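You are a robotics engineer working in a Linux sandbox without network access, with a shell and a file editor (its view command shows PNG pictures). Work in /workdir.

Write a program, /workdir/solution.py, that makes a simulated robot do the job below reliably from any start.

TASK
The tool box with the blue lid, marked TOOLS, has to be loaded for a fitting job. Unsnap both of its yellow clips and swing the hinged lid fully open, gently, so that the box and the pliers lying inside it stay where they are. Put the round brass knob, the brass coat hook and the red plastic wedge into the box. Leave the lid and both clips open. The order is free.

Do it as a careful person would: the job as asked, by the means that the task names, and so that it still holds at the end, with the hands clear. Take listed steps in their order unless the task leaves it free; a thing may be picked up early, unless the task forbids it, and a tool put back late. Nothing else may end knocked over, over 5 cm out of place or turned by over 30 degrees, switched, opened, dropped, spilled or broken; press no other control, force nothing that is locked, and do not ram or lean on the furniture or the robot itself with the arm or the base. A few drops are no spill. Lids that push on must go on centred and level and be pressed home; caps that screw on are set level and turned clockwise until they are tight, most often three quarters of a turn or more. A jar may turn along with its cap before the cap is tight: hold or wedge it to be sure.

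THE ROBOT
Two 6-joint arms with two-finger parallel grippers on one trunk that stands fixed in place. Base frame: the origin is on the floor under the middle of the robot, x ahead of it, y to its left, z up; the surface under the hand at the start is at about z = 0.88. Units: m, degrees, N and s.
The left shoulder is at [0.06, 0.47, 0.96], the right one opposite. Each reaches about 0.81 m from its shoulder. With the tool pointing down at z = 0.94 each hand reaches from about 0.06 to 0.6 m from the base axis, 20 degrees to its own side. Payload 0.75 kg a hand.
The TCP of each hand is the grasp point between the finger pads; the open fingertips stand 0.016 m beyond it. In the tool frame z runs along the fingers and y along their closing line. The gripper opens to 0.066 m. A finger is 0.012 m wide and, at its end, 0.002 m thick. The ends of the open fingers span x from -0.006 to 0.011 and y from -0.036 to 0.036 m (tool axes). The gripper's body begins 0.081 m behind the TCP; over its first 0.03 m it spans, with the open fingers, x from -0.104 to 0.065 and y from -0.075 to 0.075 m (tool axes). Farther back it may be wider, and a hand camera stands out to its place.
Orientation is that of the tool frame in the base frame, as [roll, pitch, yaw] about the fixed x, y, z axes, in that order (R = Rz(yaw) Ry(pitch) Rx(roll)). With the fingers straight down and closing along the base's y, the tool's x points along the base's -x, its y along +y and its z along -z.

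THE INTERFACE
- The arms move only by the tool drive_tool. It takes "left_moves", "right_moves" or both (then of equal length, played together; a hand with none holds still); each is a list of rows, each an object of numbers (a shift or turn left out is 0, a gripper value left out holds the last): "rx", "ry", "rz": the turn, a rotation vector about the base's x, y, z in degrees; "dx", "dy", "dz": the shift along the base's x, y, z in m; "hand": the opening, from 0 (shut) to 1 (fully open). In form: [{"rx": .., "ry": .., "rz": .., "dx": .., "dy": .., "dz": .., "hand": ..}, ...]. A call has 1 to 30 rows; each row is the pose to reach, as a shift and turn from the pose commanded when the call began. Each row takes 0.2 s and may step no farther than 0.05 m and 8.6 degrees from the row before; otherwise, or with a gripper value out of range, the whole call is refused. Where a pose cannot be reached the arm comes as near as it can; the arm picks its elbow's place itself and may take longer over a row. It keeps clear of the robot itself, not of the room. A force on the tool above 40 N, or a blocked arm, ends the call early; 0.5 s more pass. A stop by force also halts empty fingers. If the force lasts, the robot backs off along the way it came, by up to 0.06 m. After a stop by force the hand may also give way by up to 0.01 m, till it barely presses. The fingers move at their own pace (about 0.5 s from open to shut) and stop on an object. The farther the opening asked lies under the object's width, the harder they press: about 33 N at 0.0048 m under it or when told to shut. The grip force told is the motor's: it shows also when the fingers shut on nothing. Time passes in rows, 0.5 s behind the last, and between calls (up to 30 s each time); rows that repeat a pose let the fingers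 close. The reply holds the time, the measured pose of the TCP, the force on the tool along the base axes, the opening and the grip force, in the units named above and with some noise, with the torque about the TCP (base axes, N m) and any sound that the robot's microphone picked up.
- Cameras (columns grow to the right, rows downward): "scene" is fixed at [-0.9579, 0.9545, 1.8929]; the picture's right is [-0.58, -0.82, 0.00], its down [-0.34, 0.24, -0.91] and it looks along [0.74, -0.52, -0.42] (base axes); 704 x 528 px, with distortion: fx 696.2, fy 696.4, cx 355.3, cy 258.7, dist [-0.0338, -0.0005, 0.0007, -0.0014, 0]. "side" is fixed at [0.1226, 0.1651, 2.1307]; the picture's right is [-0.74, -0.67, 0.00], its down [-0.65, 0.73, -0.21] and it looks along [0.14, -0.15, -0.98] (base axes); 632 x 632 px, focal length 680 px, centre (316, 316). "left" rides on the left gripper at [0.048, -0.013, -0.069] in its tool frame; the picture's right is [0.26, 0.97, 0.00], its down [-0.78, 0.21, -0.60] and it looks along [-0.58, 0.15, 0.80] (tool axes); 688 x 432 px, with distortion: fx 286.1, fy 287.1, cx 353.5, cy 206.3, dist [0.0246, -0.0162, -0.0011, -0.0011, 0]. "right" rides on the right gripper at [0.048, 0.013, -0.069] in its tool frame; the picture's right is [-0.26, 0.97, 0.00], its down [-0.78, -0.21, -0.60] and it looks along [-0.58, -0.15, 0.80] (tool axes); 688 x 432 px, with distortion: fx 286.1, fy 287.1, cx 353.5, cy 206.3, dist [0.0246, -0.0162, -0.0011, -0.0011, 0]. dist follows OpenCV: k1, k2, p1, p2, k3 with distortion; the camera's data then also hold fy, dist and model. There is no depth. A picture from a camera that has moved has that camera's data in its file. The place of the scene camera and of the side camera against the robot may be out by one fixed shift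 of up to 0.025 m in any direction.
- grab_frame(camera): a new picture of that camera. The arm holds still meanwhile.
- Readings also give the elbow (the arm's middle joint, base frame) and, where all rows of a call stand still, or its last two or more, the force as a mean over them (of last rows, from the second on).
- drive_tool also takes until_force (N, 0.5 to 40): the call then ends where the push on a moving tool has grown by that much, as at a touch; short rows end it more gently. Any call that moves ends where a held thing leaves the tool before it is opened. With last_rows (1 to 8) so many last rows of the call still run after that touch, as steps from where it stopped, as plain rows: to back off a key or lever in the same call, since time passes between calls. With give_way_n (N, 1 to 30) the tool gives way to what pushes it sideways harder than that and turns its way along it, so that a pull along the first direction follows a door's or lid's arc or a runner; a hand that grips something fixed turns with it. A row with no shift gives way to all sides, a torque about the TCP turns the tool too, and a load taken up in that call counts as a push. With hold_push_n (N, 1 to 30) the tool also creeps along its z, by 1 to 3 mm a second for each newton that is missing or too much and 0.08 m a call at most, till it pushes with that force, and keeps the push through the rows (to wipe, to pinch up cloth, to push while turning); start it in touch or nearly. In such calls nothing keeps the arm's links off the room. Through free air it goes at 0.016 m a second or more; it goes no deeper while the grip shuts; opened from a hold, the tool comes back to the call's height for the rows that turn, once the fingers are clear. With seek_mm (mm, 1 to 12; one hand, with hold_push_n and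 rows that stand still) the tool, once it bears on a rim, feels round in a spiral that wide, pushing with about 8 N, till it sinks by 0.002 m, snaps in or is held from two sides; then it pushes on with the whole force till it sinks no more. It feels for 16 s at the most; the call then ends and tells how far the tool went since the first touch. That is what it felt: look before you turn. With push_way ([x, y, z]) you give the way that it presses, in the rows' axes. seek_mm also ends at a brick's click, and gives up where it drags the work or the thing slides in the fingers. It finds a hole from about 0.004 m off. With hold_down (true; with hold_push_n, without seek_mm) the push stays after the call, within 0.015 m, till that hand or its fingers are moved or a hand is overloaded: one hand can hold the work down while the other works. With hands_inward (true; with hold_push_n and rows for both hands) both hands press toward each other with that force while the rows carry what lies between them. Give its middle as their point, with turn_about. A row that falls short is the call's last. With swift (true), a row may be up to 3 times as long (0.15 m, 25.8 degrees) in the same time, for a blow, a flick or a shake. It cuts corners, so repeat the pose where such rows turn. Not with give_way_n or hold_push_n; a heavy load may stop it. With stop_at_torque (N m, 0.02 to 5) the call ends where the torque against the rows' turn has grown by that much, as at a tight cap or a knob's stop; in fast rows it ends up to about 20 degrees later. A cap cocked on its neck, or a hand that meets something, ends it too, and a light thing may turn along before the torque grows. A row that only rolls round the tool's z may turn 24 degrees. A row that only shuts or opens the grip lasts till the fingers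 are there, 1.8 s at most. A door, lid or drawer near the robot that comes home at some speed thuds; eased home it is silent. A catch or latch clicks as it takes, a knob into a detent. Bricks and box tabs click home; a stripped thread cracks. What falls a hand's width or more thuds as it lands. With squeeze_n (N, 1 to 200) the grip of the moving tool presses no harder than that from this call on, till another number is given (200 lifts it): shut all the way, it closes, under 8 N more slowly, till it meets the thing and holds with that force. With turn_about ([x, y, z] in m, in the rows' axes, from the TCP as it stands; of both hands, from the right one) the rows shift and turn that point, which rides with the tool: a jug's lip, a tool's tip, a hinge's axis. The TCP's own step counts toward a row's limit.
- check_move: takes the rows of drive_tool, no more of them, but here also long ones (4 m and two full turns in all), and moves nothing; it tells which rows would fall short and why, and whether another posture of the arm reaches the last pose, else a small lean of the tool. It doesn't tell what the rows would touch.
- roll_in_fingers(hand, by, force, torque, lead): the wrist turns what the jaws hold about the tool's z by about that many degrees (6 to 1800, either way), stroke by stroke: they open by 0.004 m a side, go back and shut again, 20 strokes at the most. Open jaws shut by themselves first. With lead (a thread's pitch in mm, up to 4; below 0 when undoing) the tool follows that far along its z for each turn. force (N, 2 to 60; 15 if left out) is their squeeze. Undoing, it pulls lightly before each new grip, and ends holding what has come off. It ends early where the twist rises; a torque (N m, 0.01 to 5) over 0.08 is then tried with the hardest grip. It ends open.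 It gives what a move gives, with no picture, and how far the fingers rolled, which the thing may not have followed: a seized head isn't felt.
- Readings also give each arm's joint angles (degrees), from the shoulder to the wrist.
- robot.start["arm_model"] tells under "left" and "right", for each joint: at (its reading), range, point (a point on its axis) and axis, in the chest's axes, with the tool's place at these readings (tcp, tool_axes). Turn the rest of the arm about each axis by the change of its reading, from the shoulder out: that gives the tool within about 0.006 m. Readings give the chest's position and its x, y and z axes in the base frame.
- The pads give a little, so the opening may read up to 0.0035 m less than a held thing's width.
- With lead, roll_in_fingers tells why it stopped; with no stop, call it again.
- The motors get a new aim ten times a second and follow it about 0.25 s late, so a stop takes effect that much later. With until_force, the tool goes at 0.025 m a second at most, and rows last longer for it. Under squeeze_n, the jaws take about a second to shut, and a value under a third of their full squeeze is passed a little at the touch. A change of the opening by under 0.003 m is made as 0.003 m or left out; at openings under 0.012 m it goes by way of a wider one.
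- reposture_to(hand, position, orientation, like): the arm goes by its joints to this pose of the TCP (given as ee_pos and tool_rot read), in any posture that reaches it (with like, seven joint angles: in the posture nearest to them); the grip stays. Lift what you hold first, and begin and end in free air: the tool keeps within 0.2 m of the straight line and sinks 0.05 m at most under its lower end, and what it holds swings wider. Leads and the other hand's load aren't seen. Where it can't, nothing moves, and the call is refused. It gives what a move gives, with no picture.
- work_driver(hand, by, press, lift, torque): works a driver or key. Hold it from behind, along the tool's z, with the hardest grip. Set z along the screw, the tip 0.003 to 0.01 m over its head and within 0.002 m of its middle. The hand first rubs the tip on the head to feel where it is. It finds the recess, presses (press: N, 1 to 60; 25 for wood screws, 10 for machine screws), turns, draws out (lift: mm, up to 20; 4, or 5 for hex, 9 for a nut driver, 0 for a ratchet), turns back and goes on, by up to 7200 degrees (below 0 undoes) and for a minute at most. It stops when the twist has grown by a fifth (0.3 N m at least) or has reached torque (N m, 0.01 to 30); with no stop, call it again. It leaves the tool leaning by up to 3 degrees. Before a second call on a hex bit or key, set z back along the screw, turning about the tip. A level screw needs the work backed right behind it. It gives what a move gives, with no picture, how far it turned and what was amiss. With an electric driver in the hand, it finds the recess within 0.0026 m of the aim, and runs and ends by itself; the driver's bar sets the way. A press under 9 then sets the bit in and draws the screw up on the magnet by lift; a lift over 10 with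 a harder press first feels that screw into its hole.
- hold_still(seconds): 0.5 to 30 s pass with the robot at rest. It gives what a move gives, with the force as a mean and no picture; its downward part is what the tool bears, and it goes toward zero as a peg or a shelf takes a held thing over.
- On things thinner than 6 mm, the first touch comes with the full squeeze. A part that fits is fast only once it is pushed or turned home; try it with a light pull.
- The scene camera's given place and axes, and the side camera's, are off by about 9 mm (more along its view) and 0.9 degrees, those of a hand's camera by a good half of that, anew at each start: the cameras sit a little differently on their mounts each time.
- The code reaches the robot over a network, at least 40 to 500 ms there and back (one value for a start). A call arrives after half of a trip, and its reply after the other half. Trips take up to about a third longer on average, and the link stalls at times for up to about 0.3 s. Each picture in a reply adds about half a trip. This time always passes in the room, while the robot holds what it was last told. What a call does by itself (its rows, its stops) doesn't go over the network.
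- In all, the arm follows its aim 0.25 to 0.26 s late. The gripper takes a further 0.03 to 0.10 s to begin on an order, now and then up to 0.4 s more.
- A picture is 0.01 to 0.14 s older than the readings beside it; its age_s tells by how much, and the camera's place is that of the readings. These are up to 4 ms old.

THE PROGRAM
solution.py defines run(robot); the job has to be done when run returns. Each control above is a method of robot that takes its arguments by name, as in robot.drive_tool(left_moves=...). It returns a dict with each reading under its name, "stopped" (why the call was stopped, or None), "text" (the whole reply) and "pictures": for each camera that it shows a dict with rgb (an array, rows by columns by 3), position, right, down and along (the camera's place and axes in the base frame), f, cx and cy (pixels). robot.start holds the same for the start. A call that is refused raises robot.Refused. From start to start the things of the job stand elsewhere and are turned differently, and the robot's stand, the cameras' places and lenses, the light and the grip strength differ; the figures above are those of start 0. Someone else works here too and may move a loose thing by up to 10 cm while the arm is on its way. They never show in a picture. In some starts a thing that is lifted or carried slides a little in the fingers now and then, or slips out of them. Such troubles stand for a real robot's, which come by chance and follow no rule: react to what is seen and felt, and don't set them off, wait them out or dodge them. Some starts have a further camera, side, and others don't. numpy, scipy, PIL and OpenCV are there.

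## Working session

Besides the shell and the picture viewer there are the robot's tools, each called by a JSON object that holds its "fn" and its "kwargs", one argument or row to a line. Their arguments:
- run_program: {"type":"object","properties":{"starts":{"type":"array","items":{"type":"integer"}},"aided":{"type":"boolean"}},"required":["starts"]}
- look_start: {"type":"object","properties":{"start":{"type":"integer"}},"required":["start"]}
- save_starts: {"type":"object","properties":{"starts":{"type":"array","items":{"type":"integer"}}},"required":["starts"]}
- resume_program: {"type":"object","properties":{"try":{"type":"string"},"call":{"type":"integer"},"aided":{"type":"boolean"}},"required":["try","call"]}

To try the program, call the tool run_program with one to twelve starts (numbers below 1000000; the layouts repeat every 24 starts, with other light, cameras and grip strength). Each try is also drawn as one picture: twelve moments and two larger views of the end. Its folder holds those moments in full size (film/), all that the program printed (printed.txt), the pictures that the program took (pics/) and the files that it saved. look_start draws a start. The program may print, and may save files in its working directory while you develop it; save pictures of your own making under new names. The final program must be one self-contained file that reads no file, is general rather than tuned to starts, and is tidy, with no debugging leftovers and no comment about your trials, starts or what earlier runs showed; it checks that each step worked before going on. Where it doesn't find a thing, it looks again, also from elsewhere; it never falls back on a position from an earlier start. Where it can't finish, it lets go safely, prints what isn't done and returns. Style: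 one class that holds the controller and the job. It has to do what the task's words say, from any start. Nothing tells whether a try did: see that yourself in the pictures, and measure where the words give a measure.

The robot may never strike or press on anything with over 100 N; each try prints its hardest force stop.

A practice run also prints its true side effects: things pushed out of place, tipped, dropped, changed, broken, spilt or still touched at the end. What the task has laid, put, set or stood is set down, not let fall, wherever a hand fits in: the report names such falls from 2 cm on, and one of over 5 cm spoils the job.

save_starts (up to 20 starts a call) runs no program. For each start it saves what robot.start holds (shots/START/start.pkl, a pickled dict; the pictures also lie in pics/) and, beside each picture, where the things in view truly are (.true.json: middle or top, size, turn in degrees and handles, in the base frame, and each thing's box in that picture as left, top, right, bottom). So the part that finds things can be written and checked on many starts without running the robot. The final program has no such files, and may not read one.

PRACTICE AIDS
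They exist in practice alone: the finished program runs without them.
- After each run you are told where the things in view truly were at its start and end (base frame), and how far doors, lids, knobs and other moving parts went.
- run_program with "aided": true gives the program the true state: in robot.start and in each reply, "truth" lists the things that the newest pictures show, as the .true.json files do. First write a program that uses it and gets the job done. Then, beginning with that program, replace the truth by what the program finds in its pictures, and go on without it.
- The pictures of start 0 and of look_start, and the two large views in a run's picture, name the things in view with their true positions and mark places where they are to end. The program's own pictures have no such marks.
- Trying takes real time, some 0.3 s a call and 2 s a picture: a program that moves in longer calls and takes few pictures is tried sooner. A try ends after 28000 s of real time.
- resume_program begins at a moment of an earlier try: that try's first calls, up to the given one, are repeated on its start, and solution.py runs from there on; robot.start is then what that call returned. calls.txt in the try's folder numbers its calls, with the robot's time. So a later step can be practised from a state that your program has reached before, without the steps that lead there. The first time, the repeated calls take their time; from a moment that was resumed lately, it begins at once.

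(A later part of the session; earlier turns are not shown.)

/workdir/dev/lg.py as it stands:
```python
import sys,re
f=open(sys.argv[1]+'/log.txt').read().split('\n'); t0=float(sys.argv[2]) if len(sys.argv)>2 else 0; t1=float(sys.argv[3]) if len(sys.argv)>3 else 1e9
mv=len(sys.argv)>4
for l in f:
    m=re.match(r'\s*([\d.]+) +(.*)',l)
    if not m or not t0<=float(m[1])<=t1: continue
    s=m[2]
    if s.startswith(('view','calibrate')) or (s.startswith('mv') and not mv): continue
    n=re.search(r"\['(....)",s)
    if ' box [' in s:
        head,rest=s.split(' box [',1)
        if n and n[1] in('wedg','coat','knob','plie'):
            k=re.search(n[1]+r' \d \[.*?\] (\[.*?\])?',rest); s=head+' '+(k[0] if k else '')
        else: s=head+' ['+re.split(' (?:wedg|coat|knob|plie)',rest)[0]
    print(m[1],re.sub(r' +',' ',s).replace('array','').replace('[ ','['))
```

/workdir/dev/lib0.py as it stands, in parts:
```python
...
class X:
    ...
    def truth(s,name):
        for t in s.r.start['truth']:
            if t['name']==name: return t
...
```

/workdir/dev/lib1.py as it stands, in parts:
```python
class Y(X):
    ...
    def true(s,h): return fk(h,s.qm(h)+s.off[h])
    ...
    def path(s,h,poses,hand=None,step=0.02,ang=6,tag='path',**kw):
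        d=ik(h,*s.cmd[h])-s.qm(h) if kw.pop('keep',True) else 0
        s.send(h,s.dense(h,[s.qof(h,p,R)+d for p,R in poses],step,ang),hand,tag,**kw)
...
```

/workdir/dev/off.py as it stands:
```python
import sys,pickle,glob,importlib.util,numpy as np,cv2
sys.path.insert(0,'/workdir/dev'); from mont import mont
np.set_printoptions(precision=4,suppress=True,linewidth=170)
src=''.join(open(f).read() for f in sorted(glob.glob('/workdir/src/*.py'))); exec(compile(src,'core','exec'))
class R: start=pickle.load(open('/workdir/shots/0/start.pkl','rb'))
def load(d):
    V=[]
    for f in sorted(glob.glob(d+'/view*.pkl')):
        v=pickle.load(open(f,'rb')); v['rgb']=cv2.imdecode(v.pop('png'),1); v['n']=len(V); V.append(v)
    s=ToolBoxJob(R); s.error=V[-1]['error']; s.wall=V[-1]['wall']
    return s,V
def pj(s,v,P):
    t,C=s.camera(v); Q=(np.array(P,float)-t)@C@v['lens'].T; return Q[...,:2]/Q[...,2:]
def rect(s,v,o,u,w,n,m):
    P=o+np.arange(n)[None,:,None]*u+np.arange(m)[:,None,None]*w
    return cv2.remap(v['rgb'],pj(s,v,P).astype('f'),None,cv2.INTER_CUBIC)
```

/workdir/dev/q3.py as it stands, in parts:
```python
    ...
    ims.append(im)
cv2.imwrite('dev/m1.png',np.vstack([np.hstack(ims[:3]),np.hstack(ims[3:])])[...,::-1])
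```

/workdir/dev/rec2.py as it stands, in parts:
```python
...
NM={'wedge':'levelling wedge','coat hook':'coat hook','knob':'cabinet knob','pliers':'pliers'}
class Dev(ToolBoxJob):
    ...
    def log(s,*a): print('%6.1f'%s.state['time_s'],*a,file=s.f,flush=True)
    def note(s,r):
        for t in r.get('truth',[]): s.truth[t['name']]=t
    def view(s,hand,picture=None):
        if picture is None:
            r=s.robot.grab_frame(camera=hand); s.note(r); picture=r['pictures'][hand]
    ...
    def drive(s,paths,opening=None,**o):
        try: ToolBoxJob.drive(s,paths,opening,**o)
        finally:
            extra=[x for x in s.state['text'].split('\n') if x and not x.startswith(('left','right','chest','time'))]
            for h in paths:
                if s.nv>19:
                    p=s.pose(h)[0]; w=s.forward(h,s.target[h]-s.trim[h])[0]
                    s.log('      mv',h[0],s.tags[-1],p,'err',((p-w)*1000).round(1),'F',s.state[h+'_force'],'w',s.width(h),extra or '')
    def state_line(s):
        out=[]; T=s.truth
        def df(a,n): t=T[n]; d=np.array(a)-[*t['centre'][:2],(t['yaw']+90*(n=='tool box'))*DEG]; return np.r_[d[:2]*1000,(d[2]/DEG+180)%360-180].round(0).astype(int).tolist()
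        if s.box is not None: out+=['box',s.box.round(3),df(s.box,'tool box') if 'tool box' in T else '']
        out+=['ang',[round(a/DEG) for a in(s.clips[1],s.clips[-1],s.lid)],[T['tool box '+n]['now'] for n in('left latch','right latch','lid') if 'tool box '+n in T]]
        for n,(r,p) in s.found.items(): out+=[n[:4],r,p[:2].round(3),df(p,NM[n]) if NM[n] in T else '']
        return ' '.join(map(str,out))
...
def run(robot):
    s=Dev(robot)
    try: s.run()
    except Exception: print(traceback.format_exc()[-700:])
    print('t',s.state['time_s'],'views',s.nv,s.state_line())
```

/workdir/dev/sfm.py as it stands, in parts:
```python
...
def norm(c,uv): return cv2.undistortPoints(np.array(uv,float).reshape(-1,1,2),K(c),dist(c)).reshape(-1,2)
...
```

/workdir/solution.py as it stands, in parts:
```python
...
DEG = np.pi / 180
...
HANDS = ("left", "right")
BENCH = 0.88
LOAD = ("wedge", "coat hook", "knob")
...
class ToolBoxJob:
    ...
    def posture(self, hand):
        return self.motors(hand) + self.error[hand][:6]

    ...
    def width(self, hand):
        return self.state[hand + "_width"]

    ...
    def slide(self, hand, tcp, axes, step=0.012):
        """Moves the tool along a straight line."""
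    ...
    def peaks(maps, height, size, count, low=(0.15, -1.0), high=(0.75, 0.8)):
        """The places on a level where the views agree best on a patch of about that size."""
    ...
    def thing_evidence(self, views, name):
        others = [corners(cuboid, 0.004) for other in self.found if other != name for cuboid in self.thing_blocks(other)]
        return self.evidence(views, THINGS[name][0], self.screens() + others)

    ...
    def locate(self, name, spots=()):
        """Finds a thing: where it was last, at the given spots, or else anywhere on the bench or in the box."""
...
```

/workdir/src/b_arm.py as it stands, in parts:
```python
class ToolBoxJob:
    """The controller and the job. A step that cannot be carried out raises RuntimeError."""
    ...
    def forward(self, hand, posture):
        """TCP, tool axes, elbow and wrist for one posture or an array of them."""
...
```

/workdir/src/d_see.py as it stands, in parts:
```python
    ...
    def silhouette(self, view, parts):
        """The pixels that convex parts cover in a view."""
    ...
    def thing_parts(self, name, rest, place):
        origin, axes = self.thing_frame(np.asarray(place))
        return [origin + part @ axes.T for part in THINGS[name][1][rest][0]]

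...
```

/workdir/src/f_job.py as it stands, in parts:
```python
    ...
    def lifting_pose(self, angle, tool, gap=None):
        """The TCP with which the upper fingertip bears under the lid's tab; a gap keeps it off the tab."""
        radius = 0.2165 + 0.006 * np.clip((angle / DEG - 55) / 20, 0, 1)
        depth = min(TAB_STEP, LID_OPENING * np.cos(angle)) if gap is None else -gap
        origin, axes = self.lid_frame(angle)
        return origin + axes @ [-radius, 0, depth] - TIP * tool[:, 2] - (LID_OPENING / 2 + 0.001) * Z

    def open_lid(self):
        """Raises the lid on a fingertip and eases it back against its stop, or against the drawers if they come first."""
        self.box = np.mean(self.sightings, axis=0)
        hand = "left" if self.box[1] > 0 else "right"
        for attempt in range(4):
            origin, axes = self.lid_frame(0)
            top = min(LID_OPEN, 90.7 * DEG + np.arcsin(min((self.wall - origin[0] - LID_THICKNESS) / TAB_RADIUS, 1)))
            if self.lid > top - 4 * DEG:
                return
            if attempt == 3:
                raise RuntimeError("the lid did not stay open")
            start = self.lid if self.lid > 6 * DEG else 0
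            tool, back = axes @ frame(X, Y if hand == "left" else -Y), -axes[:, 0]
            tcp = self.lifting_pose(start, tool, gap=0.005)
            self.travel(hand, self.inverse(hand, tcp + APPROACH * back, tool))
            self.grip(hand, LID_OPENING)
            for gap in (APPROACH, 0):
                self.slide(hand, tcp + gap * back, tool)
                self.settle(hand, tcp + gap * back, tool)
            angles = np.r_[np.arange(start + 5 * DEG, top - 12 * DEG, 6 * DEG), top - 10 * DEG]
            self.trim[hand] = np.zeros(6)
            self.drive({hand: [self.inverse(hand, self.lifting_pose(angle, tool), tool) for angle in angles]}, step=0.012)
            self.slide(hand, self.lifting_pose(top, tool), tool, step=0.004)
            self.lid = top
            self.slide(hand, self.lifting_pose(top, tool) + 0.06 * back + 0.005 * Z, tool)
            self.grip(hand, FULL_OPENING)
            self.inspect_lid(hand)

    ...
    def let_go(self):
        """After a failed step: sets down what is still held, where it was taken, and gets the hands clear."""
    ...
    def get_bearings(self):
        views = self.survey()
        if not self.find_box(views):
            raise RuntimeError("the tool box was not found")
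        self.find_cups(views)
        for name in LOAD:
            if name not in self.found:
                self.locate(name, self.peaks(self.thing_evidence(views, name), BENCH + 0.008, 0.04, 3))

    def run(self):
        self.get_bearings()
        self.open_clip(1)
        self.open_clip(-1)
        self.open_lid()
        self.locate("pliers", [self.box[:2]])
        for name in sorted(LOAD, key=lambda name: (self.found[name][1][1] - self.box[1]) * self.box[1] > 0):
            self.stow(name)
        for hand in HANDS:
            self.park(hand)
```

```bash
cd /workdir; python3 - <<'E'
import sys; sys.path.insert(0,'dev'); from ed import sub
t=open('src/f_job.py').read()
t=t[:t.index('    def run(self):')]+'''    def attempt(self, what, step, *arguments):
        """Tries a step up to three times, getting the hands clear after each failure; tells whether it worked."""
        for _ in range(3):
            try:
                step(*arguments)
                return True
            except (RuntimeError, self.robot.Refused) as trouble:
                print(f"Trouble with {what}: {trouble}.")
                self.let_go()
        return False

    def run(self):
        undone = ["the left clip", "the right clip", "the lid", *(f"the {name}" for name in LOAD)]

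        def do(what, step, *arguments):
            if self.attempt(what, step, *arguments):
                undone.remove(what)
            return what not in undone

        if (self.attempt("the first look", self.get_bearings)
                and do("the left clip", self.open_clip, 1) and do("the right clip", self.open_clip, -1)
                and do("the lid", self.open_lid) and self.attempt("the pliers", self.locate, "pliers", [self.box[:2]])):
            # What lies on the side that the box stands away from goes first, while there is a choice of spots.
            sides = {name: (place[1] - self.box[1]) * self.box[1] for name, (_, place) in self.found.items()}
            for name in sorted(LOAD, key=lambda name: sides.get(name, 1) > 0):
                do(f"the {name}", self.stow, name)
        for hand in HANDS:
            self.attempt(f"the {hand} arm", self.park, hand)
        print(f"Not done: {', '.join(undone)}." if undone else "The box is open and loaded.")

'''
open('src/f_job.py','w').write(t)
sub('f_job.py','''        for name in LOAD:
            if name not in self.found:
                self.locate(name, self.peaks(self.thing_evidence(views, name), BENCH + 0.008, 0.04, 3))
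''','''        for name in LOAD:
            if name not in self.found:
                self.attempt(f"the {name}", self.locate, name,
                             self.peaks(self.thing_evidence(views, name), BENCH + 0.008, 0.04, 3))
''')
sub('f_job.py','self.slide(hand, self.lifting_pose(top, tool), tool, step=0.004)','self.slide(hand, self.lifting_pose(top + 1.5 * DEG, tool), tool, step=0.004)')
sub('dev/rec2.py',"'w',s.width(h),extra or '')","'w',s.width(h),'q',(s.posture(h)/DEG).round().astype(int).tolist(),extra or '')")
sub('dev/rec2.py',"print('t',s.state['time_s'],'views',s.nv,s.state_line())","s.log('END',s.state_line())")
sub('dev/rec2.py',"        for t in r.get('truth',[]): s.truth[t['name']]=t","""        for t in r.get('truth',[]):
            o=s.truth.get(t['name']); s.truth[t['name']]=t
            if o and hasattr(s,'f') and t['name'] in(*NM.values(),'tool box','parts cup','screw cup') and np.linalg.norm(np.subtract(o['centre'],t['centre']))>0.006: s.log('MOVED',t['name'],o['centre'],t['centre'],'tilt',t.get('tilt'))""")
E
cat src/*.py dev/rec2.py > solution.py
python3 - <<'E'
import json,glob
for i in range(24):
    T={}
    for f in glob.glob(f'/workdir/shots/{i}/pics/*.true.json'):
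        d=json.load(open(f)); d=d if isinstance(d,list) else d.get('things',d.get('truth'))
        for t in d: T[t['name']]=t
    dr=[t['centre'][0] for k,t in T.items() if k.endswith('drawer')]
    print(i,T['tool box']['centre'][:2],T['tool box']['yaw'],min(dr),[T[k]['centre'][:2] if k in T else None for k in('coat hook','cabinet knob','levelling wedge')])
E
```

```text
0 [0.41, 0.11] -90.0 0.667 [[0.38, 0.414], [0.388, -0.169], [0.348, -0.329]]
1 [0.41, -0.059] -90.0 0.667 [[0.308, 0.238], [0.382, -0.343], [0.373, -0.516]]
2 [0.41, -0.123] -90.0 0.667 [[0.4, 0.314], [0.431, -0.408], [0.514, -0.553]]
3 [0.371, 0.05] -90.0 0.667 [[0.444, 0.376], [0.278, -0.258], [0.536, -0.366]]
4 [0.41, 0.073] -90.0 0.667 [[0.331, 0.36], [0.358, -0.26], [0.443, -0.337]]
5 [0.41, -0.127] -90.0 0.667 [[0.275, 0.213], [0.287, -0.415], [0.547, -0.481]]
6 [0.41, -0.057] -90.0 0.667 [[0.327, 0.283], [0.35, -0.367], [0.45, -0.431]]
7 [0.41, 0.094] -90.0 0.667 [[0.303, 0.406], [0.44, -0.215], [0.371, -0.304]]
8 [0.351, -0.05] -90.0 0.667 [[0.327, 0.326], [0.282, -0.353], [0.46, -0.4]]
9 [0.372, 0.05] -90.0 0.667 [[0.405, 0.409], [0.335, -0.294], [0.451, -0.27]]
10 [0.505, -0.2] -90.0 0.717 [[0.351, 0.111], [0.441, -0.534], [0.592, -0.609]]
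11 [0.41, -0.099] -90.0 0.667 [[0.323, 0.25], [0.281, -0.378], [0.338, -0.505]]
12 [0.41, -0.124] -90.0 0.667 [[0.422, 0.301], [0.31, -0.404], [0.396, -0.486]]
13 [0.41, 0.087] -90.0 0.667 [[0.291, 0.394], [0.397, -0.214], [0.484, -0.212]]
14 [0.41, -0.061] -90.0 0.667 [[0.416, 0.363], [0.327, -0.348], [0.426, -0.391]]
15 [0.41, 0.089] -90.0 0.667 [[0.304, 0.416], [0.4, -0.189], [0.392, -0.322]]
16 [0.41, -0.138] -90.0 0.667 [[0.452, 0.236], [0.268, -0.396], [0.536, -0.571]]
17 [0.41, -0.044] -90.0 0.667 [[0.301, 0.364], [0.266, -0.274], [0.515, -0.476]]
18 [0.41, -0.088] -90.0 0.667 [[0.32, 0.307], [0.325, -0.373], [0.325, -0.49]]
19 [0.46, -0.123] -90.0 0.717 [[0.451, 0.165], [0.35, -0.401], [0.487, -0.467]]
20 [0.41, -0.082] -90.0 0.667 [[0.396, 0.209], [0.348, -0.475], [0.447, -0.393]]
21 [0.41, 0.097] -90.0 0.667 [[0.363, 0.393], [0.41, -0.226], [0.549, -0.295]]
22 [0.41, 0.072] -90.0 0.667 [[0.371, 0.404], [0.378, -0.292], [0.53, -0.39]]
23 [0.41, 0.083] -90.0 0.667 [[0.313, 0.414], [0.326, -0.223], [0.455, -0.371]]
```

{"fn": "run_program", "kwargs": {
  "starts": [10,2,5,13],
  "aided": true
}}

```text
start 10: the program ran to its end; ended at 361 s after 204 calls; force stops 1, the hardest at 40 N; side effects: none; picture: runs/015_start10/film.png
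truly, at the start (base frame, m): tool box left latch middle [0.386, -0.08, 1.006], turned to 0.0 degrees (shut 0.0, open 90.0); tool box right latch middle [0.386, -0.32, 1.006], turned to 0.0 degrees (shut 0.0, open 90.0); tool box lid middle [0.503, -0.2, 1.048], turned to -0.0 degrees (shut 0.0, open 100.0); cabinet knob middle [0.441, -0.534, 0.892], turned -91.0 degrees; tool box middle [0.505, -0.2, 0.96], turned -90.0 degrees; coat hook middle [0.351, 0.111, 0.887], turned 25.0 degrees; levelling wedge middle [0.592, -0.609, 0.887], turned 78.0 degrees; screw cup middle [0.465, 0.36, 0.92], turned -90.0 degrees; parts cup middle [0.42, -0.76, 0.92], turned -90.0 degrees; large shelf pin middle [0.665, -0.346, 1.324], turned 97.0 degrees; small angle bracket drawer middle [0.717, -0.486, 1.1], slid to 0.0 (shut 0.0, open 0.111); tiny wire connector drawer middle [0.717, 0.374, 1.202], slid to 0.0 (shut 0.0, open 0.111); tiny metric fluted dowel drawer middle [0.717, 0.374, 1.1], slid to 0.0 (shut 0.0, open 0.111); small metric wall anchor drawer middle [0.717, -0.486, 1.034], slid to -0.0 (shut 0.0, open 0.111); large angle bracket drawer middle [0.717, -0.582, 1.1], slid to 0.0 (shut 0.0, open 0.111); large inch fluted dowel drawer middle [0.717, -0.344, 1.202], slid to -0.0 (shut 0.0, open 0.111)
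truly, at the end (base frame, m): tool box left latch middle [0.387, -0.073, 1.0], turned to 90.0 degrees (shut 0.0, open 90.0); tool box right latch middle [0.387, -0.325, 1.0], turned to 90.0 degrees (shut 0.0, open 90.0); tool box lid middle [0.618, -0.199, 1.146], turned to 90.1 degrees (shut 0.0, open 100.0); cabinet knob middle [0.555, -0.251, 0.897], turned -90.0 degrees; tool box middle [0.506, -0.199, 0.96], turned -90.0 degrees; coat hook middle [0.53, -0.335, 0.892], turned -62.0 degrees; levelling wedge middle [0.518, -0.066, 0.892], turned -134.0 degrees; screw cup middle [0.465, 0.36, 0.92], turned -90.0 degrees; parts cup middle [0.42, -0.76, 0.92], turned -90.0 degrees; large shelf pin middle [0.665, -0.346, 1.324], turned 97.0 degrees; small angle bracket drawer middle [0.717, -0.486, 1.1], slid to 0.0 (shut 0.0, open 0.111); tiny wire connector drawer middle [0.717, 0.374, 1.202], slid to 0.0 (shut 0.0, open 0.111); tiny metric fluted dowel drawer middle [0.717, 0.374, 1.1], slid to 0.0 (shut 0.0, open 0.111); large angle bracket drawer middle [0.717, -0.582, 1.1], slid to 0.0 (shut 0.0, open 0.111); small metric wall anchor drawer middle [0.717, -0.486, 1.034], slid to -0.0 (shut 0.0, open 0.111); large inch fluted dowel drawer middle [0.717, -0.344, 1.202], slid to -0.0 (shut 0.0, open 0.111)
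truly, parts that move: tool box left latch turns from 0 (shut) to 90 (open) degrees: 0 at the start, 0 to 90 on the way, 90 at the end; tool box right latch turns from 0 (shut) to 90 (open) degrees: 0 at the start, 0 to 90 on the way, 90 at the end; tool box lid turns from 0 (shut) to 100 (open) degrees: -0 at the start, -0 to 90.1 on the way, 90.1 at the end; small angle bracket drawer slides from 0 (shut) to 111 (open) mm: 0 at the start, 0 to 0 on the way, 0 at the end; tiny wire connector drawer slides from 0 (shut) to 111 (open) mm: 0 at the start, 0 to 0 on the way, 0 at the end; tiny metric fluted dowel drawer slides from 0 (shut) to 111 (open) mm: 0 at the start, 0 to 0 on the way, 0 at the end; small metric wall anchor drawer slides from 0 (shut) to 111 (open) mm: -0 at the start, -0 to -0 on the way, -0 at the end; large angle bracket drawer slides from 0 (shut) to 111 (open) mm: 0 at the start, 0 to 0 on the way, 0 at the end
Trouble with the lid: a move was stopped (stopped in row 10 (right hand): the force on the tool passed its limit at 40 N (the readings are from after the stop); the commanded pose is now the measured one).
The box is open and loaded.

start 2: the program ran to its end; ended at 300 s after 179 calls; force stops 0; side effects: none; picture: runs/015_start2/film.png
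truly, at the start (base frame, m): tool box left latch middle [0.291, -0.003, 1.006], turned to 0.0 degrees (shut 0.0, open 90.0); tool box right latch middle [0.291, -0.243, 1.006], turned to 0.0 degrees (shut 0.0, open 90.0); tool box lid middle [0.408, -0.123, 1.048], turned to -0.0 degrees (shut 0.0, open 100.0); cabinet knob middle [0.431, -0.408, 0.892], turned -166.0 degrees; tool box middle [0.41, -0.123, 0.96], turned -90.0 degrees; coat hook middle [0.4, 0.314, 0.887], turned 138.0 degrees; levelling wedge middle [0.514, -0.553, 0.887], turned -16.0 degrees; screw cup middle [0.37, 0.437, 0.92], turned -90.0 degrees; parts cup middle [0.37, -0.61, 0.92], turned -90.0 degrees; large angle bracket middle [0.635, -0.415, 1.102], turned 9.0 degrees; large angle bracket middle [0.633, -0.451, 1.102], turned -172.0 degrees; small wire connector drawer middle [0.667, 0.428, 1.202], slid to 0.0 (shut 0.0, open 0.111); tiny wire connector drawer middle [0.667, 0.524, 1.202], slid to 0.0 (shut 0.0, open 0.111); large angle bracket drawer middle [0.667, -0.432, 1.1], slid to 0.0 (shut 0.0, open 0.111); small metric fluted dowel drawer middle [0.667, 0.428, 1.1], slid to 0.0 (shut 0.0, open 0.111); tiny metric fluted dowel drawer middle [0.667, 0.524, 1.1], slid to 0.0 (shut 0.0, open 0.111)
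truly, at the end (base frame, m): tool box left latch middle [0.291, 0.003, 1.0], turned to 90.0 degrees (shut 0.0, open 90.0); tool box right latch middle [0.291, -0.249, 1.0], turned to 90.0 degrees (shut 0.0, open 90.0); tool box lid middle [0.54, -0.123, 1.143], turned to 100.0 degrees (shut 0.0, open 100.0); cabinet knob middle [0.393, 0.015, 0.897], turned -131.0 degrees; tool box middle [0.41, -0.123, 0.96], turned -90.0 degrees; coat hook middle [0.456, 0.007, 0.892], turned 137.0 degrees; levelling wedge middle [0.44, -0.249, 0.899], turned -52.0 degrees; pliers middle [0.402, -0.124, 0.893], turned -90.0 degrees; screw cup middle [0.37, 0.437, 0.92], turned -90.0 degrees; parts cup middle [0.37, -0.61, 0.92], turned -90.0 degrees; large angle bracket middle [0.635, -0.415, 1.102], turned 9.0 degrees; large angle bracket middle [0.633, -0.451, 1.102], turned -172.0 degrees; large angle bracket drawer middle [0.667, -0.432, 1.1], slid to 0.0 (shut 0.0, open 0.111); small metric wire connector drawer middle [0.667, -0.528, 1.1], slid to 0.0 (shut 0.0, open 0.111); small wire connector drawer middle [0.667, 0.428, 1.202], slid to 0.0 (shut 0.0, open 0.111); tiny wire connector drawer middle [0.667, 0.524, 1.202], slid to 0.0 (shut 0.0, open 0.111)
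truly, parts that move: tool box left latch turns from 0 (shut) to 90 (open) degrees: 0 at the start, 0 to 90 on the way, 90 at the end; tool box right latch turns from 0 (shut) to 90 (open) degrees: 0 at the start, 0 to 90 on the way, 90 at the end; tool box lid turns from 0 (shut) to 100 (open) degrees: -0 at the start, -0 to 100 on the way, 100 at the end; small wire connector drawer slides from 0 (shut) to 111 (open) mm: 0 at the start, 0 to 0 on the way, 0 at the end; tiny wire connector drawer slides from 0 (shut) to 111 (open) mm: 0 at the start, 0 to 0 on the way, 0 at the end; large angle bracket drawer slides from 0 (shut) to 111 (open) mm: 0 at the start, 0 to 0 on the way, 0 at the end; small metric fluted dowel drawer slides from 0 (shut) to 111 (open) mm: 0 at the start, 0 to 0 on the way, 0 at the end; tiny metric fluted dowel drawer slides from 0 (shut) to 111 (open) mm: 0 at the start, 0 to 0 on the way, 0 at the end
The box is open and loaded.

start 5: the program ran to its end; ended at 397 s after 182 calls; force stops 0; side effects: none; picture: runs/015_start5/film.png
truly, at the start (base frame, m): tool box left latch middle [0.291, -0.007, 1.006], turned to 0.0 degrees (shut 0.0, open 90.0); tool box right latch middle [0.291, -0.247, 1.006], turned to 0.0 degrees (shut 0.0, open 90.0); tool box lid middle [0.408, -0.127, 1.048], turned to -0.0 degrees (shut 0.0, open 100.0); cabinet knob middle [0.287, -0.415, 0.892], turned 50.0 degrees; tool box middle [0.41, -0.127, 0.96], turned -90.0 degrees; coat hook middle [0.275, 0.213, 0.887], turned 83.0 degrees; levelling wedge middle [0.547, -0.481, 0.887], turned -84.0 degrees; screw cup middle [0.37, 0.433, 0.92], turned -90.0 degrees; parts cup middle [0.37, -0.61, 0.92], turned -90.0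 degrees; large angle bracket middle [0.635, -0.415, 1.102], turned 9.0 degrees; large angle bracket middle [0.633, -0.451, 1.102], turned -172.0 degrees; small wire connector drawer middle [0.667, 0.428, 1.202], slid to 0.0 (shut 0.0, open 0.111); tiny wire connector drawer middle [0.667, 0.524, 1.202], slid to 0.0 (shut 0.0, open 0.111); small metric fluted dowel drawer middle [0.667, 0.428, 1.1], slid to 0.0 (shut 0.0, open 0.111); large angle bracket drawer middle [0.667, -0.432, 1.1], slid to 0.0 (shut 0.0, open 0.111); tiny metric fluted dowel drawer middle [0.667, 0.524, 1.1], slid to 0.0 (shut 0.0, open 0.111)
truly, at the end (base frame, m): tool box left latch middle [0.292, -0.002, 1.0], turned to 90.0 degrees (shut 0.0, open 90.0); tool box right latch middle [0.293, -0.254, 1.0], turned to 90.0 degrees (shut 0.0, open 90.0); tool box lid middle [0.542, -0.127, 1.143], turned to 100.0 degrees (shut 0.0, open 100.0); cabinet knob middle [0.437, -0.239, 0.897], turned -110.0 degrees; tool box middle [0.411, -0.128, 0.96], turned -90.0 degrees; coat hook middle [0.407, 0.015, 0.892], turned 91.0 degrees; levelling wedge middle [0.374, -0.249, 0.892], turned 119.0 degrees; pliers middle [0.403, -0.129, 0.893], turned -90.0 degrees; screw cup middle [0.37, 0.433, 0.92], turned -90.0 degrees; parts cup middle [0.37, -0.61, 0.92], turned -90.0 degrees; large angle bracket middle [0.635, -0.415, 1.102], turned 9.0 degrees; large angle bracket middle [0.633, -0.451, 1.102], turned -172.0 degrees; large angle bracket drawer middle [0.667, -0.432, 1.1], slid to 0.0 (shut 0.0, open 0.111); small metric wire connector drawer middle [0.667, -0.528, 1.1], slid to 0.0 (shut 0.0, open 0.111); small wire connector drawer middle [0.667, 0.428, 1.202], slid to 0.0 (shut 0.0, open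 0.111); tiny wire connector drawer middle [0.667, 0.524, 1.202], slid to 0.0 (shut 0.0, open 0.111)
truly, parts that move: tool box left latch turns from 0 (shut) to 90 (open) degrees: 0 at the start, 0 to 90 on the way, 90 at the end; tool box right latch turns from 0 (shut) to 90 (open) degrees: 0 at the start, 0 to 90 on the way, 90 at the end; tool box lid turns from 0 (shut) to 100 (open) degrees: -0 at the start, -0 to 100 on the way, 100 at the end; small wire connector drawer slides from 0 (shut) to 111 (open) mm: 0 at the start, 0 to 0 on the way, 0 at the end; tiny wire connector drawer slides from 0 (shut) to 111 (open) mm: 0 at the start, 0 to 0 on the way, 0 at the end; small metric fluted dowel drawer slides from 0 (shut) to 111 (open) mm: 0 at the start, 0 to 0 on the way, 0 at the end; large angle bracket drawer slides from 0 (shut) to 111 (open) mm: 0 at the start, 0 to 0 on the way, 0 at the end; tiny metric fluted dowel drawer slides from 0 (shut) to 111 (open) mm: 0 at the start, 0 to 0 on the way, 0 at the end
The box is open and loaded.

start 13: the program ran to its end; ended at 365 s after 188 calls; force stops 0; side effects: none; picture: runs/015_start13/film.png
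truly, at the start (base frame, m): tool box left latch middle [0.291, 0.207, 1.006], turned to 0.0 degrees (shut 0.0, open 90.0); tool box right latch middle [0.291, -0.033, 1.006], turned to 0.0 degrees (shut 0.0, open 90.0); tool box lid middle [0.408, 0.087, 1.048], turned to -0.0 degrees (shut 0.0, open 100.0); cabinet knob middle [0.397, -0.214, 0.892], turned -38.0 degrees; tool box middle [0.41, 0.087, 0.96], turned -90.0 degrees; coat hook middle [0.291, 0.394, 0.887], turned 178.0 degrees; levelling wedge middle [0.484, -0.212, 0.887], turned -2.0 degrees; parts cup middle [0.37, -0.51, 0.92], turned -90.0 degrees; screw cup middle [0.37, 0.647, 0.92], turned -90.0 degrees; large angle bracket middle [0.635, -0.315, 1.102], turned 9.0 degrees; medium wire connector drawer middle [0.667, 0.432, 1.202], slid to 0.0 (shut 0.0, open 0.111); medium metric fluted dowel drawer middle [0.667, 0.432, 1.1], slid to -0.0 (shut 0.0, open 0.111); small metric wire connector drawer middle [0.667, -0.428, 1.1], slid to 0.0 (shut 0.0, open 0.111); small wire connector drawer middle [0.667, 0.528, 1.202], slid to 0.0 (shut 0.0, open 0.111); large metric wire connector drawer middle [0.667, -0.524, 1.1], slid to 0.0 (shut 0.0, open 0.111); small metric fluted dowel drawer middle [0.667, 0.528, 1.1], slid to 0.0 (shut 0.0, open 0.111)
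truly, at the end (base frame, m): tool box left latch middle [0.293, 0.213, 1.0], turned to 90.0 degrees (shut 0.0, open 90.0); tool box right latch middle [0.292, -0.039, 1.0], turned to 90.0 degrees (shut 0.0, open 90.0); tool box lid middle [0.542, 0.086, 1.143], turned to 100.0 degrees (shut 0.0, open 100.0); cabinet knob middle [0.467, 0.039, 0.897], turned -80.0 degrees; tool box middle [0.411, 0.086, 0.96], turned -90.0 degrees; coat hook middle [0.41, 0.219, 0.892], turned 87.0 degrees; levelling wedge middle [0.44, -0.038, 0.892], turned 43.0 degrees; pliers middle [0.404, 0.086, 0.893], turned -90.0 degrees; parts cup middle [0.37, -0.51, 0.92], turned -90.0 degrees; screw cup middle [0.37, 0.647, 0.92], turned -90.0 degrees; medium wire connector drawer middle [0.667, 0.432, 1.202], slid to 0.0 (shut 0.0, open 0.111); large angle bracket middle [0.635, -0.315, 1.102], turned 9.0 degrees; medium metric fluted dowel drawer middle [0.667, 0.432, 1.1], slid to -0.0 (shut 0.0, open 0.111); small wire connector drawer middle [0.667, 0.528, 1.202], slid to 0.0 (shut 0.0, open 0.111); small metric fluted dowel drawer middle [0.667, 0.528, 1.1], slid to 0.0 (shut 0.0, open 0.111); small metric wire connector drawer middle [0.667, -0.428, 1.1], slid to 0.0 (shut 0.0, open 0.111)
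truly, parts that move: tool box left latch turns from 0 (shut) to 90 (open) degrees: 0 at the start, 0 to 90 on the way, 90 at the end; tool box right latch turns from 0 (shut) to 90 (open) degrees: 0 at the start, 0 to 90 on the way, 90 at the end; tool box lid turns from 0 (shut) to 100 (open) degrees: -0 at the start, -0 to 100 on the way, 100 at the end; medium wire connector drawer slides from 0 (shut) to 111 (open) mm: 0 at the start, 0 to 0 on the way, 0 at the end; medium metric fluted dowel drawer slides from 0 (shut) to 111 (open) mm: -0 at the start, -0 to -0 on the way, -0 at the end; small metric wire connector drawer slides from 0 (shut) to 111 (open) mm: 0 at the start, 0 to 0 on the way, 0 at the end; small wire connector drawer slides from 0 (shut) to 111 (open) mm: 0 at the start, 0 to 0 on the way, 0 at the end; large metric wire connector drawer slides from 0 (shut) to 111 (open) mm: 0 at the start, 0 to 0 on the way, 0 at the end
The box is open and loaded.
```

```bash
cd /workdir; grep -E "open_lid|inspect_lid|let_go" runs/015_start10/log.txt | cut -c1-190; for s in 10 2 5 13; do echo == $s; python3 dev/lg.py runs/015_start$s 140 | grep -E "landing|shift|MOVED|RAISED|False|put_in" | cut -c1-150; done
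```

```text
 135.5       mv r open_lid [ 0.336  -0.201   1.0208] err [-1.1 -0.1  1.8] F [0.0, 2.6, 5.5] w 0.066 q [74, 5, 136, -104, 79, 52] 
 136.6       mv r open_lid [ 0.3356 -0.2004  1.02  ] err [-1.5  0.6  1. ] F [0.6, 1.1, 5.9] w 0.03 q [74, 5, 136, -104, 79, 52] 
 137.5       mv r open_lid [ 0.3356 -0.2004  1.0197] err [-1.5  0.5  0.7] F [1.0, 1.0, 4.8] w 0.03 q [74, 5, 136, -104, 79, 52] 
 138.3       mv r open_lid [ 0.3365 -0.2003  1.0175] err [-0.6  0.6 -1.5] F [-2.9, -11.1, 4.1] w 0.03 q [74, 6, 136, -104, 79, 53] 
 139.4       mv r open_lid [ 0.3388 -0.2016  1.0186] err [ 1.6 -0.7 -0.4] F [-2.4, -11.0, 1.6] w 0.03 q [73, 6, 136, -104, 79, 53] 
 140.2       mv r open_lid [ 0.3372 -0.2006  1.0182] err [ 0.   0.3 -0.8] F [1.2, 1.3, -1.7] w 0.03 q [74, 6, 136, -103, 79, 52] 
 141.9       mv r open_lid [ 0.3822 -0.2013  1.0214] err [ 0.1 -1.2  2.4] F [-6.6, -10.5, 2.5] w 0.03 q [65, 7, 132, -110, 74, 53] 
 142.8       mv r open_lid [ 0.3828 -0.1993  1.0189] err [ 0.7  0.8 -0.1] F [-3.5, -12.1, 3.4] w 0.03 q [65, 8, 132, -110, 74, 53] 
 149.6       mv r open_lid [ 0.5614 -0.1961  1.2412] err [-0.3  0.8 -2.3] F [-15.7, -10.8, -8.2] w 0.0302 q [42, 8, 82, -90, 40, 0] 
 152.5       mv r open_lid [ 0.5948 -0.195   1.2452] err [0. 0. 0.] F [-0.4, 4.3, 4.9] w 0.0305 q [39, 14, 74, -85, 37, -5] ['stops so far: 1, the hardest at 40 N', 'stopped in row 10 (right
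 152.5 open_lid [] RAISED RuntimeError('a move was stopped (stopped in row 10 (right hand): the force on the tool passed its limit at 40 N (the readings are from after the stop); the command
 153.9       mv r let_go [ 0.5942 -0.195   1.2461] err [-0.5  0.   1. ] F [-10.9, -5.8, -7.0] w 0.0426 q [39, 14, 74, -85, 37, -5] ['stops so far: 1, the hardest at 40 N']
 155.2       mv r let_go [ 0.5756 -0.1936  1.2494] err [1.4 1.9 2.9] F [16.2, 13.0, 6.0] w 0.0423 q [40, 11, 78, -87, 38, -3] ['stops so far: 1, the hardest at 40 N']
 156.2       mv r let_go [ 0.5739 -0.1939  1.2495] err [-0.3  1.6  3. ] F [15.6, 13.1, 4.9] w 0.066 q [41, 11, 78, -87, 39, -3] ['stops so far: 1, the hardest at 40 N']
 156.2 let_go []  box [ 0.511 -0.198  0.018] [5, 2, 1] ang [90, 89, 0] [90.0, 90.0, -0.0] wedg 0 [ 0.598 -0.605] [6, 4, -1] coat 0 [0.353 0.111] [2, 0, 0] knob 0 [ 0.445 -0.531] [4, 3, 107]
 159.7       mv r open_lid [ 0.3329 -0.2046  1.0317] err [-4.2 -3.7 12.7] F [-1.7, 2.7, 5.6] w 0.066 q [74, 3, 136, -103, 80, 51] ['stops so far: 1, the hardest at 40 N']
 160.7       mv r open_lid [ 0.3337 -0.2043  1.0298] err [-3.4 -3.4 10.8] F [-0.7, 3.5, 4.7] w 0.03 q [74, 3, 136, -103, 80, 51] ['stops so far: 1, the hardest at 40 N']
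 161.6       mv r open_lid [ 0.3337 -0.2044  1.0295] err [-3.4 -3.5 10.5] F [-1.4, 3.3, 5.2] w 0.03 q [74, 3, 136, -103, 80, 51] ['stops so far: 1, the hardest at 40 N']
 162.5       mv r open_lid [ 0.3368 -0.2013  1.0204] err [-0.3 -0.4  1.4] F [-5.4, -11.4, 2.9] w 0.03 q [74, 5, 136, -104, 80, 52] ['stops so far: 1, the hardest at 40 N']
 163.9       mv r open_lid [ 0.3817 -0.2018  1.0181] err [-0.4 -1.7 -0.9] F [-6.2, -10.5, 2.6] w 0.03 q [65, 8, 133, -110, 74, 53] ['stops so far: 1, the hardest at 40 N']
 164.8       mv r open_lid [ 0.3831 -0.1998  1.0192] err [1.  0.3 0.2] F [-5.5, -9.0, 0.0] w 0.03 q [65, 8, 132, -110, 74, 53] ['stops so far: 1, the hardest at 40 N']
 171.7       mv r open_lid [ 0.5587 -0.2022  1.2535] err [-2.9 -5.3 10. ] F [-13.7, -10.3, -7.0] w 0.03 q [41, 8, 82, -91, 40, 1] ['stops so far: 1, the hardest at 40 N']
 174.4       mv r open_lid [ 0.5944 -0.2001  1.2567] err [-5.8 -3.9 10.2] F [-32.5, -18.3, -13.5] w 0.0308 q [38, 13, 73, -87, 37, -4] ['stops so far: 1, the hardest at 40 N']
 176.5       mv r open_lid [ 0.5346 -0.1958  1.2554] err [-0.5  1.6  3.9] F [14.7, 12.1, 6.0] w 0.03 q [44, 5, 85, -90, 43, 0] ['stops so far: 1, the hardest at 40 N']
 177.6       mv r open_lid [ 0.534  -0.1963  1.2561] err [-1.1  1.   4.6] F [14.0, 13.0, 5.8] w 0.066 q [44, 5, 85, -91, 43, 1] ['stops so far: 1, the hardest at 40 N']
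 179.7       mv r inspect_lid [ 0.3216 -0.2361  1.2035] err [-3.4 -2.4 11.5] F [6.8, 10.7, 5.8] w 0.066 q [70, -23, 107, -62, 72, 19] ['stops so far: 1, the hardest at 40 N']
 179.7 inspect_lid ['right']  box [ 0.511 -0.198  0.018] [5, 1, 1] ang [90, 89, 86] [90.0, 90.0, 90.1] wedg 0 [ 0.598 -0.605] [6, 4, -1] coat 0 [0.353 0.111] [2, 0, 0] knob 0 [ 0.445 -0.531]
 179.7 open_lid []  box [ 0.511 -0.198  0.018] [5, 1, 1] ang [90, 89, 86] [90.0, 90.0, 90.1] wedg 0 [ 0.598 -0.605] [6, 4, -1] coat 0 [0.353 0.111] [2, 0, 0] knob 0 [ 0.445 -0.531] [4, 3, 10
== 10
152.5 open_lid [] RAISED RuntimeError('a move was stopped (stopped in row 10 (right hand): the force on the tool passed its limit at 40 N (the reading
192.8 landing ['coat hook'] price 104.70 left hold 0.28 tilt -45 w 0.045 (([-0.0632, 0.165 ]), ([-72., -18., -0., 8.])) 2.5s
192.8 landing ['coat hook'] price 0.23 right hold 0.14 tilt 20 w 0.045 (([0.0107, -0.1193]), ([119., -2., 4., 11.])) 2.4s
242.4 MOVED coat hook [0.351, 0.111, 0.887] [0.53, -0.335, 0.892] tilt 0
242.4 put_in ['coat hook'] True coat 0 [0.535 -0.331] [5, 4, 0]
246.4 landing ['wedge'] price 0.89 right hold 0.07 tilt -10 w 0.042 (([-0.0106, 0.1363]), ([34., -3., 14., 14.])) 3.2s
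246.4 shifting ['wedge'] price 3.46 right hold 0.20 tilt 35 w 0.000 [0.5075 -0.605 1.3614] 3.4s
272.7 shift ['wedge'] wedg 0 [0.504 -0.608] [-88, 1, 0]
275.6 MOVED levelling wedge [0.592, -0.609, 0.887] [0.499, -0.621, 0.887] tilt 0
275.6 landing ['wedge'] price 0.98 right hold 0.15 tilt -25 w 0.042 (([0.0172, 0.1346]), ([-312., -5., 11., 20.])) 3.4s
314.3 MOVED levelling wedge [0.499, -0.621, 0.887] [0.518, -0.066, 0.892] tilt 0
314.3 track ['right', 'wedge'] False ('wedge', 0, (0.0), (0.0)) [0.511 -0.198 0.018] [5, 1, 1] ang [90, 89, 86] [90.0, 90.0, 90.1]
314.3 put_in ['wedge'] False wedg 0 [0.52 -0.066] [2, 0, 1]
323.8 landing ['knob'] price 0.30 right hold 0.10 tilt -15 w 0.018 (([0.0458, -0.0527]), ([54., -10., -10., 2.])) 3.0s
357.5 MOVED cabinet knob [0.441, -0.534, 0.892] [0.555, -0.251, 0.897] tilt 0
357.5 put_in ['knob'] True knob 0 [0.559 -0.247] [4, 4, 106]
== 2
145.8 landing ['coat hook'] price 102.07 left hold 0.15 tilt 0 w 0.045 (([0.0101, 0.1144]), ([304., -9., 9., 17.])) 2.8s
145.8 landing ['coat hook'] price 102.08 left hold 0.07 tilt -10 w 0.045 (([0.0008, 0.1185]), ([-40., -0., 9., 22.])) 2.7s
145.8 shifting ['coat hook'] price 102.33 left hold 0.05 tilt 5 w 0.045 [0.428 0.2661 2.3824] 3.5s
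154.1 landing ['coat hook'] price 2.83 left hold 0.07 tilt 10 w 0.045 (([0.0284, 0.1108]), ([240., -3., 16., 24.])) 3.0s
154.1 landing ['coat hook'] price 1.57 left hold 0.07 tilt 10 w 0.045 (([0.0412, 0.1097]), ([241., -0., 19., 17.])) 2.9s
154.1 shifting ['coat hook'] price 1.81 left hold 0.05 tilt 5 w 0.045 [0.4271 0.2667 2.3824] 3.7s
179.3 shift ['coat hook'] coat 0 [0.426 0.264] [26, -50, -1]
180.3 MOVED coat hook [0.4, 0.314, 0.887] [0.425, 0.269, 0.887] tilt 0
180.3 landing ['coat hook'] price 2.26 left hold 0.04 tilt -5 w 0.045 (([0.0482, 0.1197]), ([314., -10., 18., 33.])) 2.7s
211.1 MOVED coat hook [0.425, 0.269, 0.887] [0.456, 0.007, 0.892] tilt 0
211.1 track ['left', 'coat hook'] False ('coat hook', 0, (0.0), (0.0)) [0.407 -0.124 -0.013] [-3, -1, -1] ang [90, 89, 98] [90.0, 90.0, 100.0]
211.1 put_in ['coat hook'] False coat 0 [0.456 0.001] [0, -6, -6]
220.0 landing ['wedge'] price 1.31 right hold 0.89 tilt -25 w 0.042 (([0.0268, -0.1165]), ([-53., -1., -1., 9.])) 3.2s
255.2 MOVED levelling wedge [0.514, -0.553, 0.887] [0.44, -0.249, 0.899] tilt 9
255.2 put_in ['wedge'] True wedg 0 [0.442 -0.252] [2, -3, 1]
259.4 landing ['knob'] price 0.25 right hold 0.18 tilt -30 w 0.018 (([-0.0156, 0.1325]), ([-242., -0., -9., 9.])) 3.0s
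294.8 MOVED cabinet knob [0.431, -0.408, 0.892] [0.393, 0.015, 0.897] tilt 0
294.8 put_in ['knob'] True knob 0 [0.393 0.014] [0, -1, 169]
== 5
207.9 landing ['coat hook'] price 2.79 left hold 0.13 tilt -20 w 0.045 (([0.0433, 0.1224]), ([315., 5., 20., 27.])) 2.5s
207.9 landing ['coat hook'] price 0.55 right hold 0.49 tilt -35 w 0.045 (([-0.0001, 0.1245]), ([91., 0., -1., 0.])) 2.5s
259.3 MOVED coat hook [0.275, 0.213, 0.887] [0.407, 0.015, 0.892] tilt 0
259.3 put_in ['coat hook'] True coat 0 [0.405 0.014] [-2, -1, -2]
264.8 landing ['wedge'] price 0.72 right hold 0.05 tilt 5 w 0.042 (([0.0022, -0.1342]), ([44., 0., -17., 6.])) 3.4s
264.8 shifting ['wedge'] price 3.64 right hold 0.24 tilt 35 w 0.000 [0.458 -0.482 4.804] 3.6s
295.3 shift ['wedge'] wedg 0 [0.459 -0.487] [-88, -6, -2]
297.5 MOVED levelling wedge [0.547, -0.481, 0.887] [0.455, -0.48, 0.887] tilt 0
297.5 landing ['wedge'] price 0.70 right hold 0.05 tilt 5 w 0.042 (([-0.0235, -0.1265]), ([-241., 1., 14., 9.])) 4.0s
342.6 MOVED levelling wedge [0.455, -0.48, 0.887] [0.374, -0.249, 0.892] tilt 0
342.6 put_in ['wedge'] True wedg 0 [0.373 -0.252] [-1, -3, 0]
346.2 landing ['knob'] price 0.25 right hold 0.08 tilt 10 w 0.018 (([0.0256, -0.1121]), ([-242., 1., -8., 12.])) 3.2s
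392.2 MOVED cabinet knob [0.287, -0.415, 0.892] [0.437, -0.239, 0.897] tilt 0
392.2 put_in ['knob'] True knob 0 [0.437 -0.241] [0, -2, -52]
== 13
196.9 landing ['wedge'] price 1.19 right hold 0.09 tilt 15 w 0.042 (([0.0401, -0.1145]), ([118., -1., -15., 22.])) 2.7s
196.9 shifting ['wedge'] price 3.54 right hold 0.14 tilt 25 w 0.000 [0.4875 -0.259 -0.0262] 2.9s
224.0 shift ['wedge'] wedg 0 [0.491 -0.255] [7, -43, 1]
226.6 MOVED levelling wedge [0.484, -0.212, 0.887] [0.48, -0.252, 0.887] tilt 0
226.6 landing ['wedge'] price 1.58 right hold 0.28 tilt -10 w 0.042 (([0.0231, -0.1266]), ([-315., 3., -17., 25.])) 3.1s
266.9 MOVED levelling wedge [0.48, -0.252, 0.887] [0.44, -0.038, 0.892] tilt 0
266.9 put_in ['wedge'] True wedg 0 [0.444 -0.036] [4, 2, -1]
271.0 landing ['knob'] price 0.48 right hold 0.20 tilt -35 w 0.018 (([0.0549, -0.0434]), ([-310., 2., -7., 10.])) 2.8s
307.5 MOVED cabinet knob [0.397, -0.214, 0.892] [0.467, 0.039, 0.897] tilt 0
307.5 track ['right', 'knob'] False ('knob', 0, (0.94), (0.2)) [0.41 0.087 0.006] [-1, 1, 0] ang [89, 89, 97] [90.0, 90.0, 100.0]
307.5 put_in ['knob'] False knob 0 [0.471 0.042] [4, 3, 50]
320.9 landing ['coat hook'] price 0.30 left hold 0.03 tilt 0 w 0.045 (([0.001, 0.121]), ([271., 11., 0., 16.])) 3.2s
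360.7 MOVED coat hook [0.291, 0.394, 0.887] [0.41, 0.219, 0.892] tilt 0
360.7 put_in ['coat hook'] True coat 0 [0.408 0.219] [-2, 0, 4]
```

```bash
cd /workdir; cat > dev/q5.py <<'E'
import sys,re; sys.path.insert(0,'/workdir/dev')
from off import *
s=ToolBoxJob(R); D=[]
for f in glob.glob('runs/015*/log.txt'):
    for l in open(f):
        m=re.search(r'mv (.) (\w+).* F (\[.*?\]) w \S+ q (\[.*?\])',l)
        if m: D.append((m[2],np.array(eval(m[3])),np.array(eval(m[4]))*DEG))
def jac(q):
    p,A=s.forward('left',q)[:2]; J=[]
    for e in np.eye(6):
        p2,A2=s.forward('left',q+1e-5*e)[:2]; J.append(np.r_[(p2-p)/1e-5,Rotation.from_matrix(A2@A.T).as_rotvec()/1e-5])
    return np.array(J).T
D.sort(key=lambda d:-np.linalg.norm(d[1]))
for t,F,q in D[:22]:
    G=np.linalg.inv(jac(q).T)[:3]
    print(t,round(np.linalg.norm(F)),(q/DEG).round(),np.linalg.norm(G,axis=0).round(1))
print(len(D))
E
OMP_NUM_THREADS=1 python3 dev/q5.py
```

```text
open_lid 40 [ 38.  13.  73. -87.  37.  -4.] [2.4 3.7 6.4 5.  2.4 6.3]
take 36 [  69.   53.   30.  -14.   82. -137.] [ 1.7 10.2 20.3  0.6 10.1  3.1]
take 35 [  69.   54.   28.  -13.   84. -137.] [ 1.7 11.4 22.7  0.5 11.3  3.1]
put_in 35 [ 69.  50.  44.  10.  53. -16.] [ 1.8  6.1 11.7  1.4  6.1  2.5]
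take 35 [  69.   54.   29.  -14.   84. -137.] [ 1.7 10.8 21.5  0.5 10.7  3.2]
locate 35 [  36.   43.   36.    8.   88. -111.] [ 1.8  7.8 15.4  0.4  7.9  2.1]
put_in 35 [-57.  51.  36.  21.  81. -10.] [ 1.8  7.8 15.4  0.6  7.5  3.3]
open_clip 34 [-79.  56.  49.  94.  81. -24.] [ 1.7  5.3 10.2  1.   1.7  5.5]
locate 34 [-51.  34.  31.  -2. 101. -38.] [ 2.   9.7 19.3  0.5  9.9  1.9]
take 33 [ 70.  59.  31.   8.  56. -15.] [ 1.7  9.7 19.3  1.5  9.8  2.6]
open_clip 31 [-85.  55.  53.  91.  87. -28.] [1.8 4.9 9.3 0.6 1.7 5. ]
inspect_clip 31 [-84.  36.  35.  42.  93. -36.] [ 2.   8.1 16.1  0.6  6.3  5.7]
open_clip 30 [-80.  56.  49.  92.  83.  75.] [ 1.7  5.3 10.2  0.8  1.7  5.5]
take 30 [ 70.  54.  38.   9.  54. -16.] [ 1.7  7.3 14.3  1.5  7.3  2.6]
take 29 [ 69.  48.  47.  10.  52. -18.] [ 1.8  5.6 10.8  1.4  5.6  2.5]
open_clip 29 [-79.  57.  48.  92.  82.  75.] [ 1.7  5.5 10.5  0.9  1.7  5.6]
put_in 28 [ 34.  24.  52. -21.  98. -88.] [2.1 5.  9.5 0.4 4.8 2.7]
take 28 [ 69.  48.  46.  10.  53. -18.] [ 1.8  5.7 11.1  1.4  5.8  2.5]
take 27 [  68.   59.   27.  -14.   82. -137.] [ 1.7 12.1 24.2  0.5 12.   3.4]
open_lid 27 [-54.  23.  61.  85.  54.   8.] [2.1 4.3 7.9 3.2 2.1 5.4]
open_lid 27 [-54.  23.  61.  85.  54.   8.] [2.1 4.3 7.9 3.2 2.1 5.4]
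put_in 27 [ 56.  45.  47. -18.  84.  12.] [ 1.8  5.6 10.8  0.2  5.5  2.5]
526
```

```bash
cd /workdir; cat > dev/q6.py <<'E'
import sys; sys.path.insert(0,'/workdir/dev')
from off import *
ims=[]
for a in sys.argv[1:]:
    d,tag,k=a.split(':'); s,V=load('runs/'+d); v=V[int(k)] if not tag else [v for v in V if v['tag']==tag][int(k)]
    s.box=v['box']; s.found=v['found']; s.lid=v['lid']; s.clips=v['clips']; im=v['rgb'].copy(); im=(255*(im/255.)**0.7).astype('u1')
    for n,(r,p) in s.found.items():
        m=s.silhouette(v,s.thing_parts(n,r,p)); cv2.drawContours(im,cv2.findContours(m,cv2.RETR_LIST,cv2.CHAIN_APPROX_NONE)[0],-1,(0,255,0),1)
    cv2.putText(im,f"{d} {v['n']} {v['tag']} {v['time']}",(5,15),0,0.5,(255,255,0)); ims.append(im)
if len(ims)%2: ims.append(ims[0]*0)
cv2.imwrite('dev/m1.png',np.vstack([np.hstack(ims[i:i+2]) for i in range(0,len(ims),2)])[...,::-1])
E
grep -E "view|locate \['pl|put_in \['wed" runs/015_start2/log.txt | cut -c1-60 | tail -22 | tr '\n' ';' | sed 's/  */ /g'; OMP_NUM_THREADS=1 python3 dev/q6.py 015_start2:track:-4 015_start2:track:-1 014_start1:track:-4 014_start1:track:-1
```

```text
 113.0 view 26 r; 136.8 view 27 r; 140.3 view 28 r; 140.3 locate ['pliers'] box [ 0.407 -0.124 -0.013] [-3, -1; 145.8 view 29 l; 154.1 view 30 l; 164.0 view 31 l; 167.9 view 32 l; 180.3 view 33 l; 186.2 view 34 l; 190.2 view 35 l; 211.1 view 36 l; 213.6 view 37 l; 220.0 view 38 r; 228.8 view 39 r; 231.1 view 40 r; 255.2 view 41 r; 255.2 put_in ['wedge'] True box [ 0.407 -0.124 -0.013] [-3,; 259.4 view 42 r; 270.8 view 43 r; 273.0 view 44 r; 294.8 view 45 r;
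```

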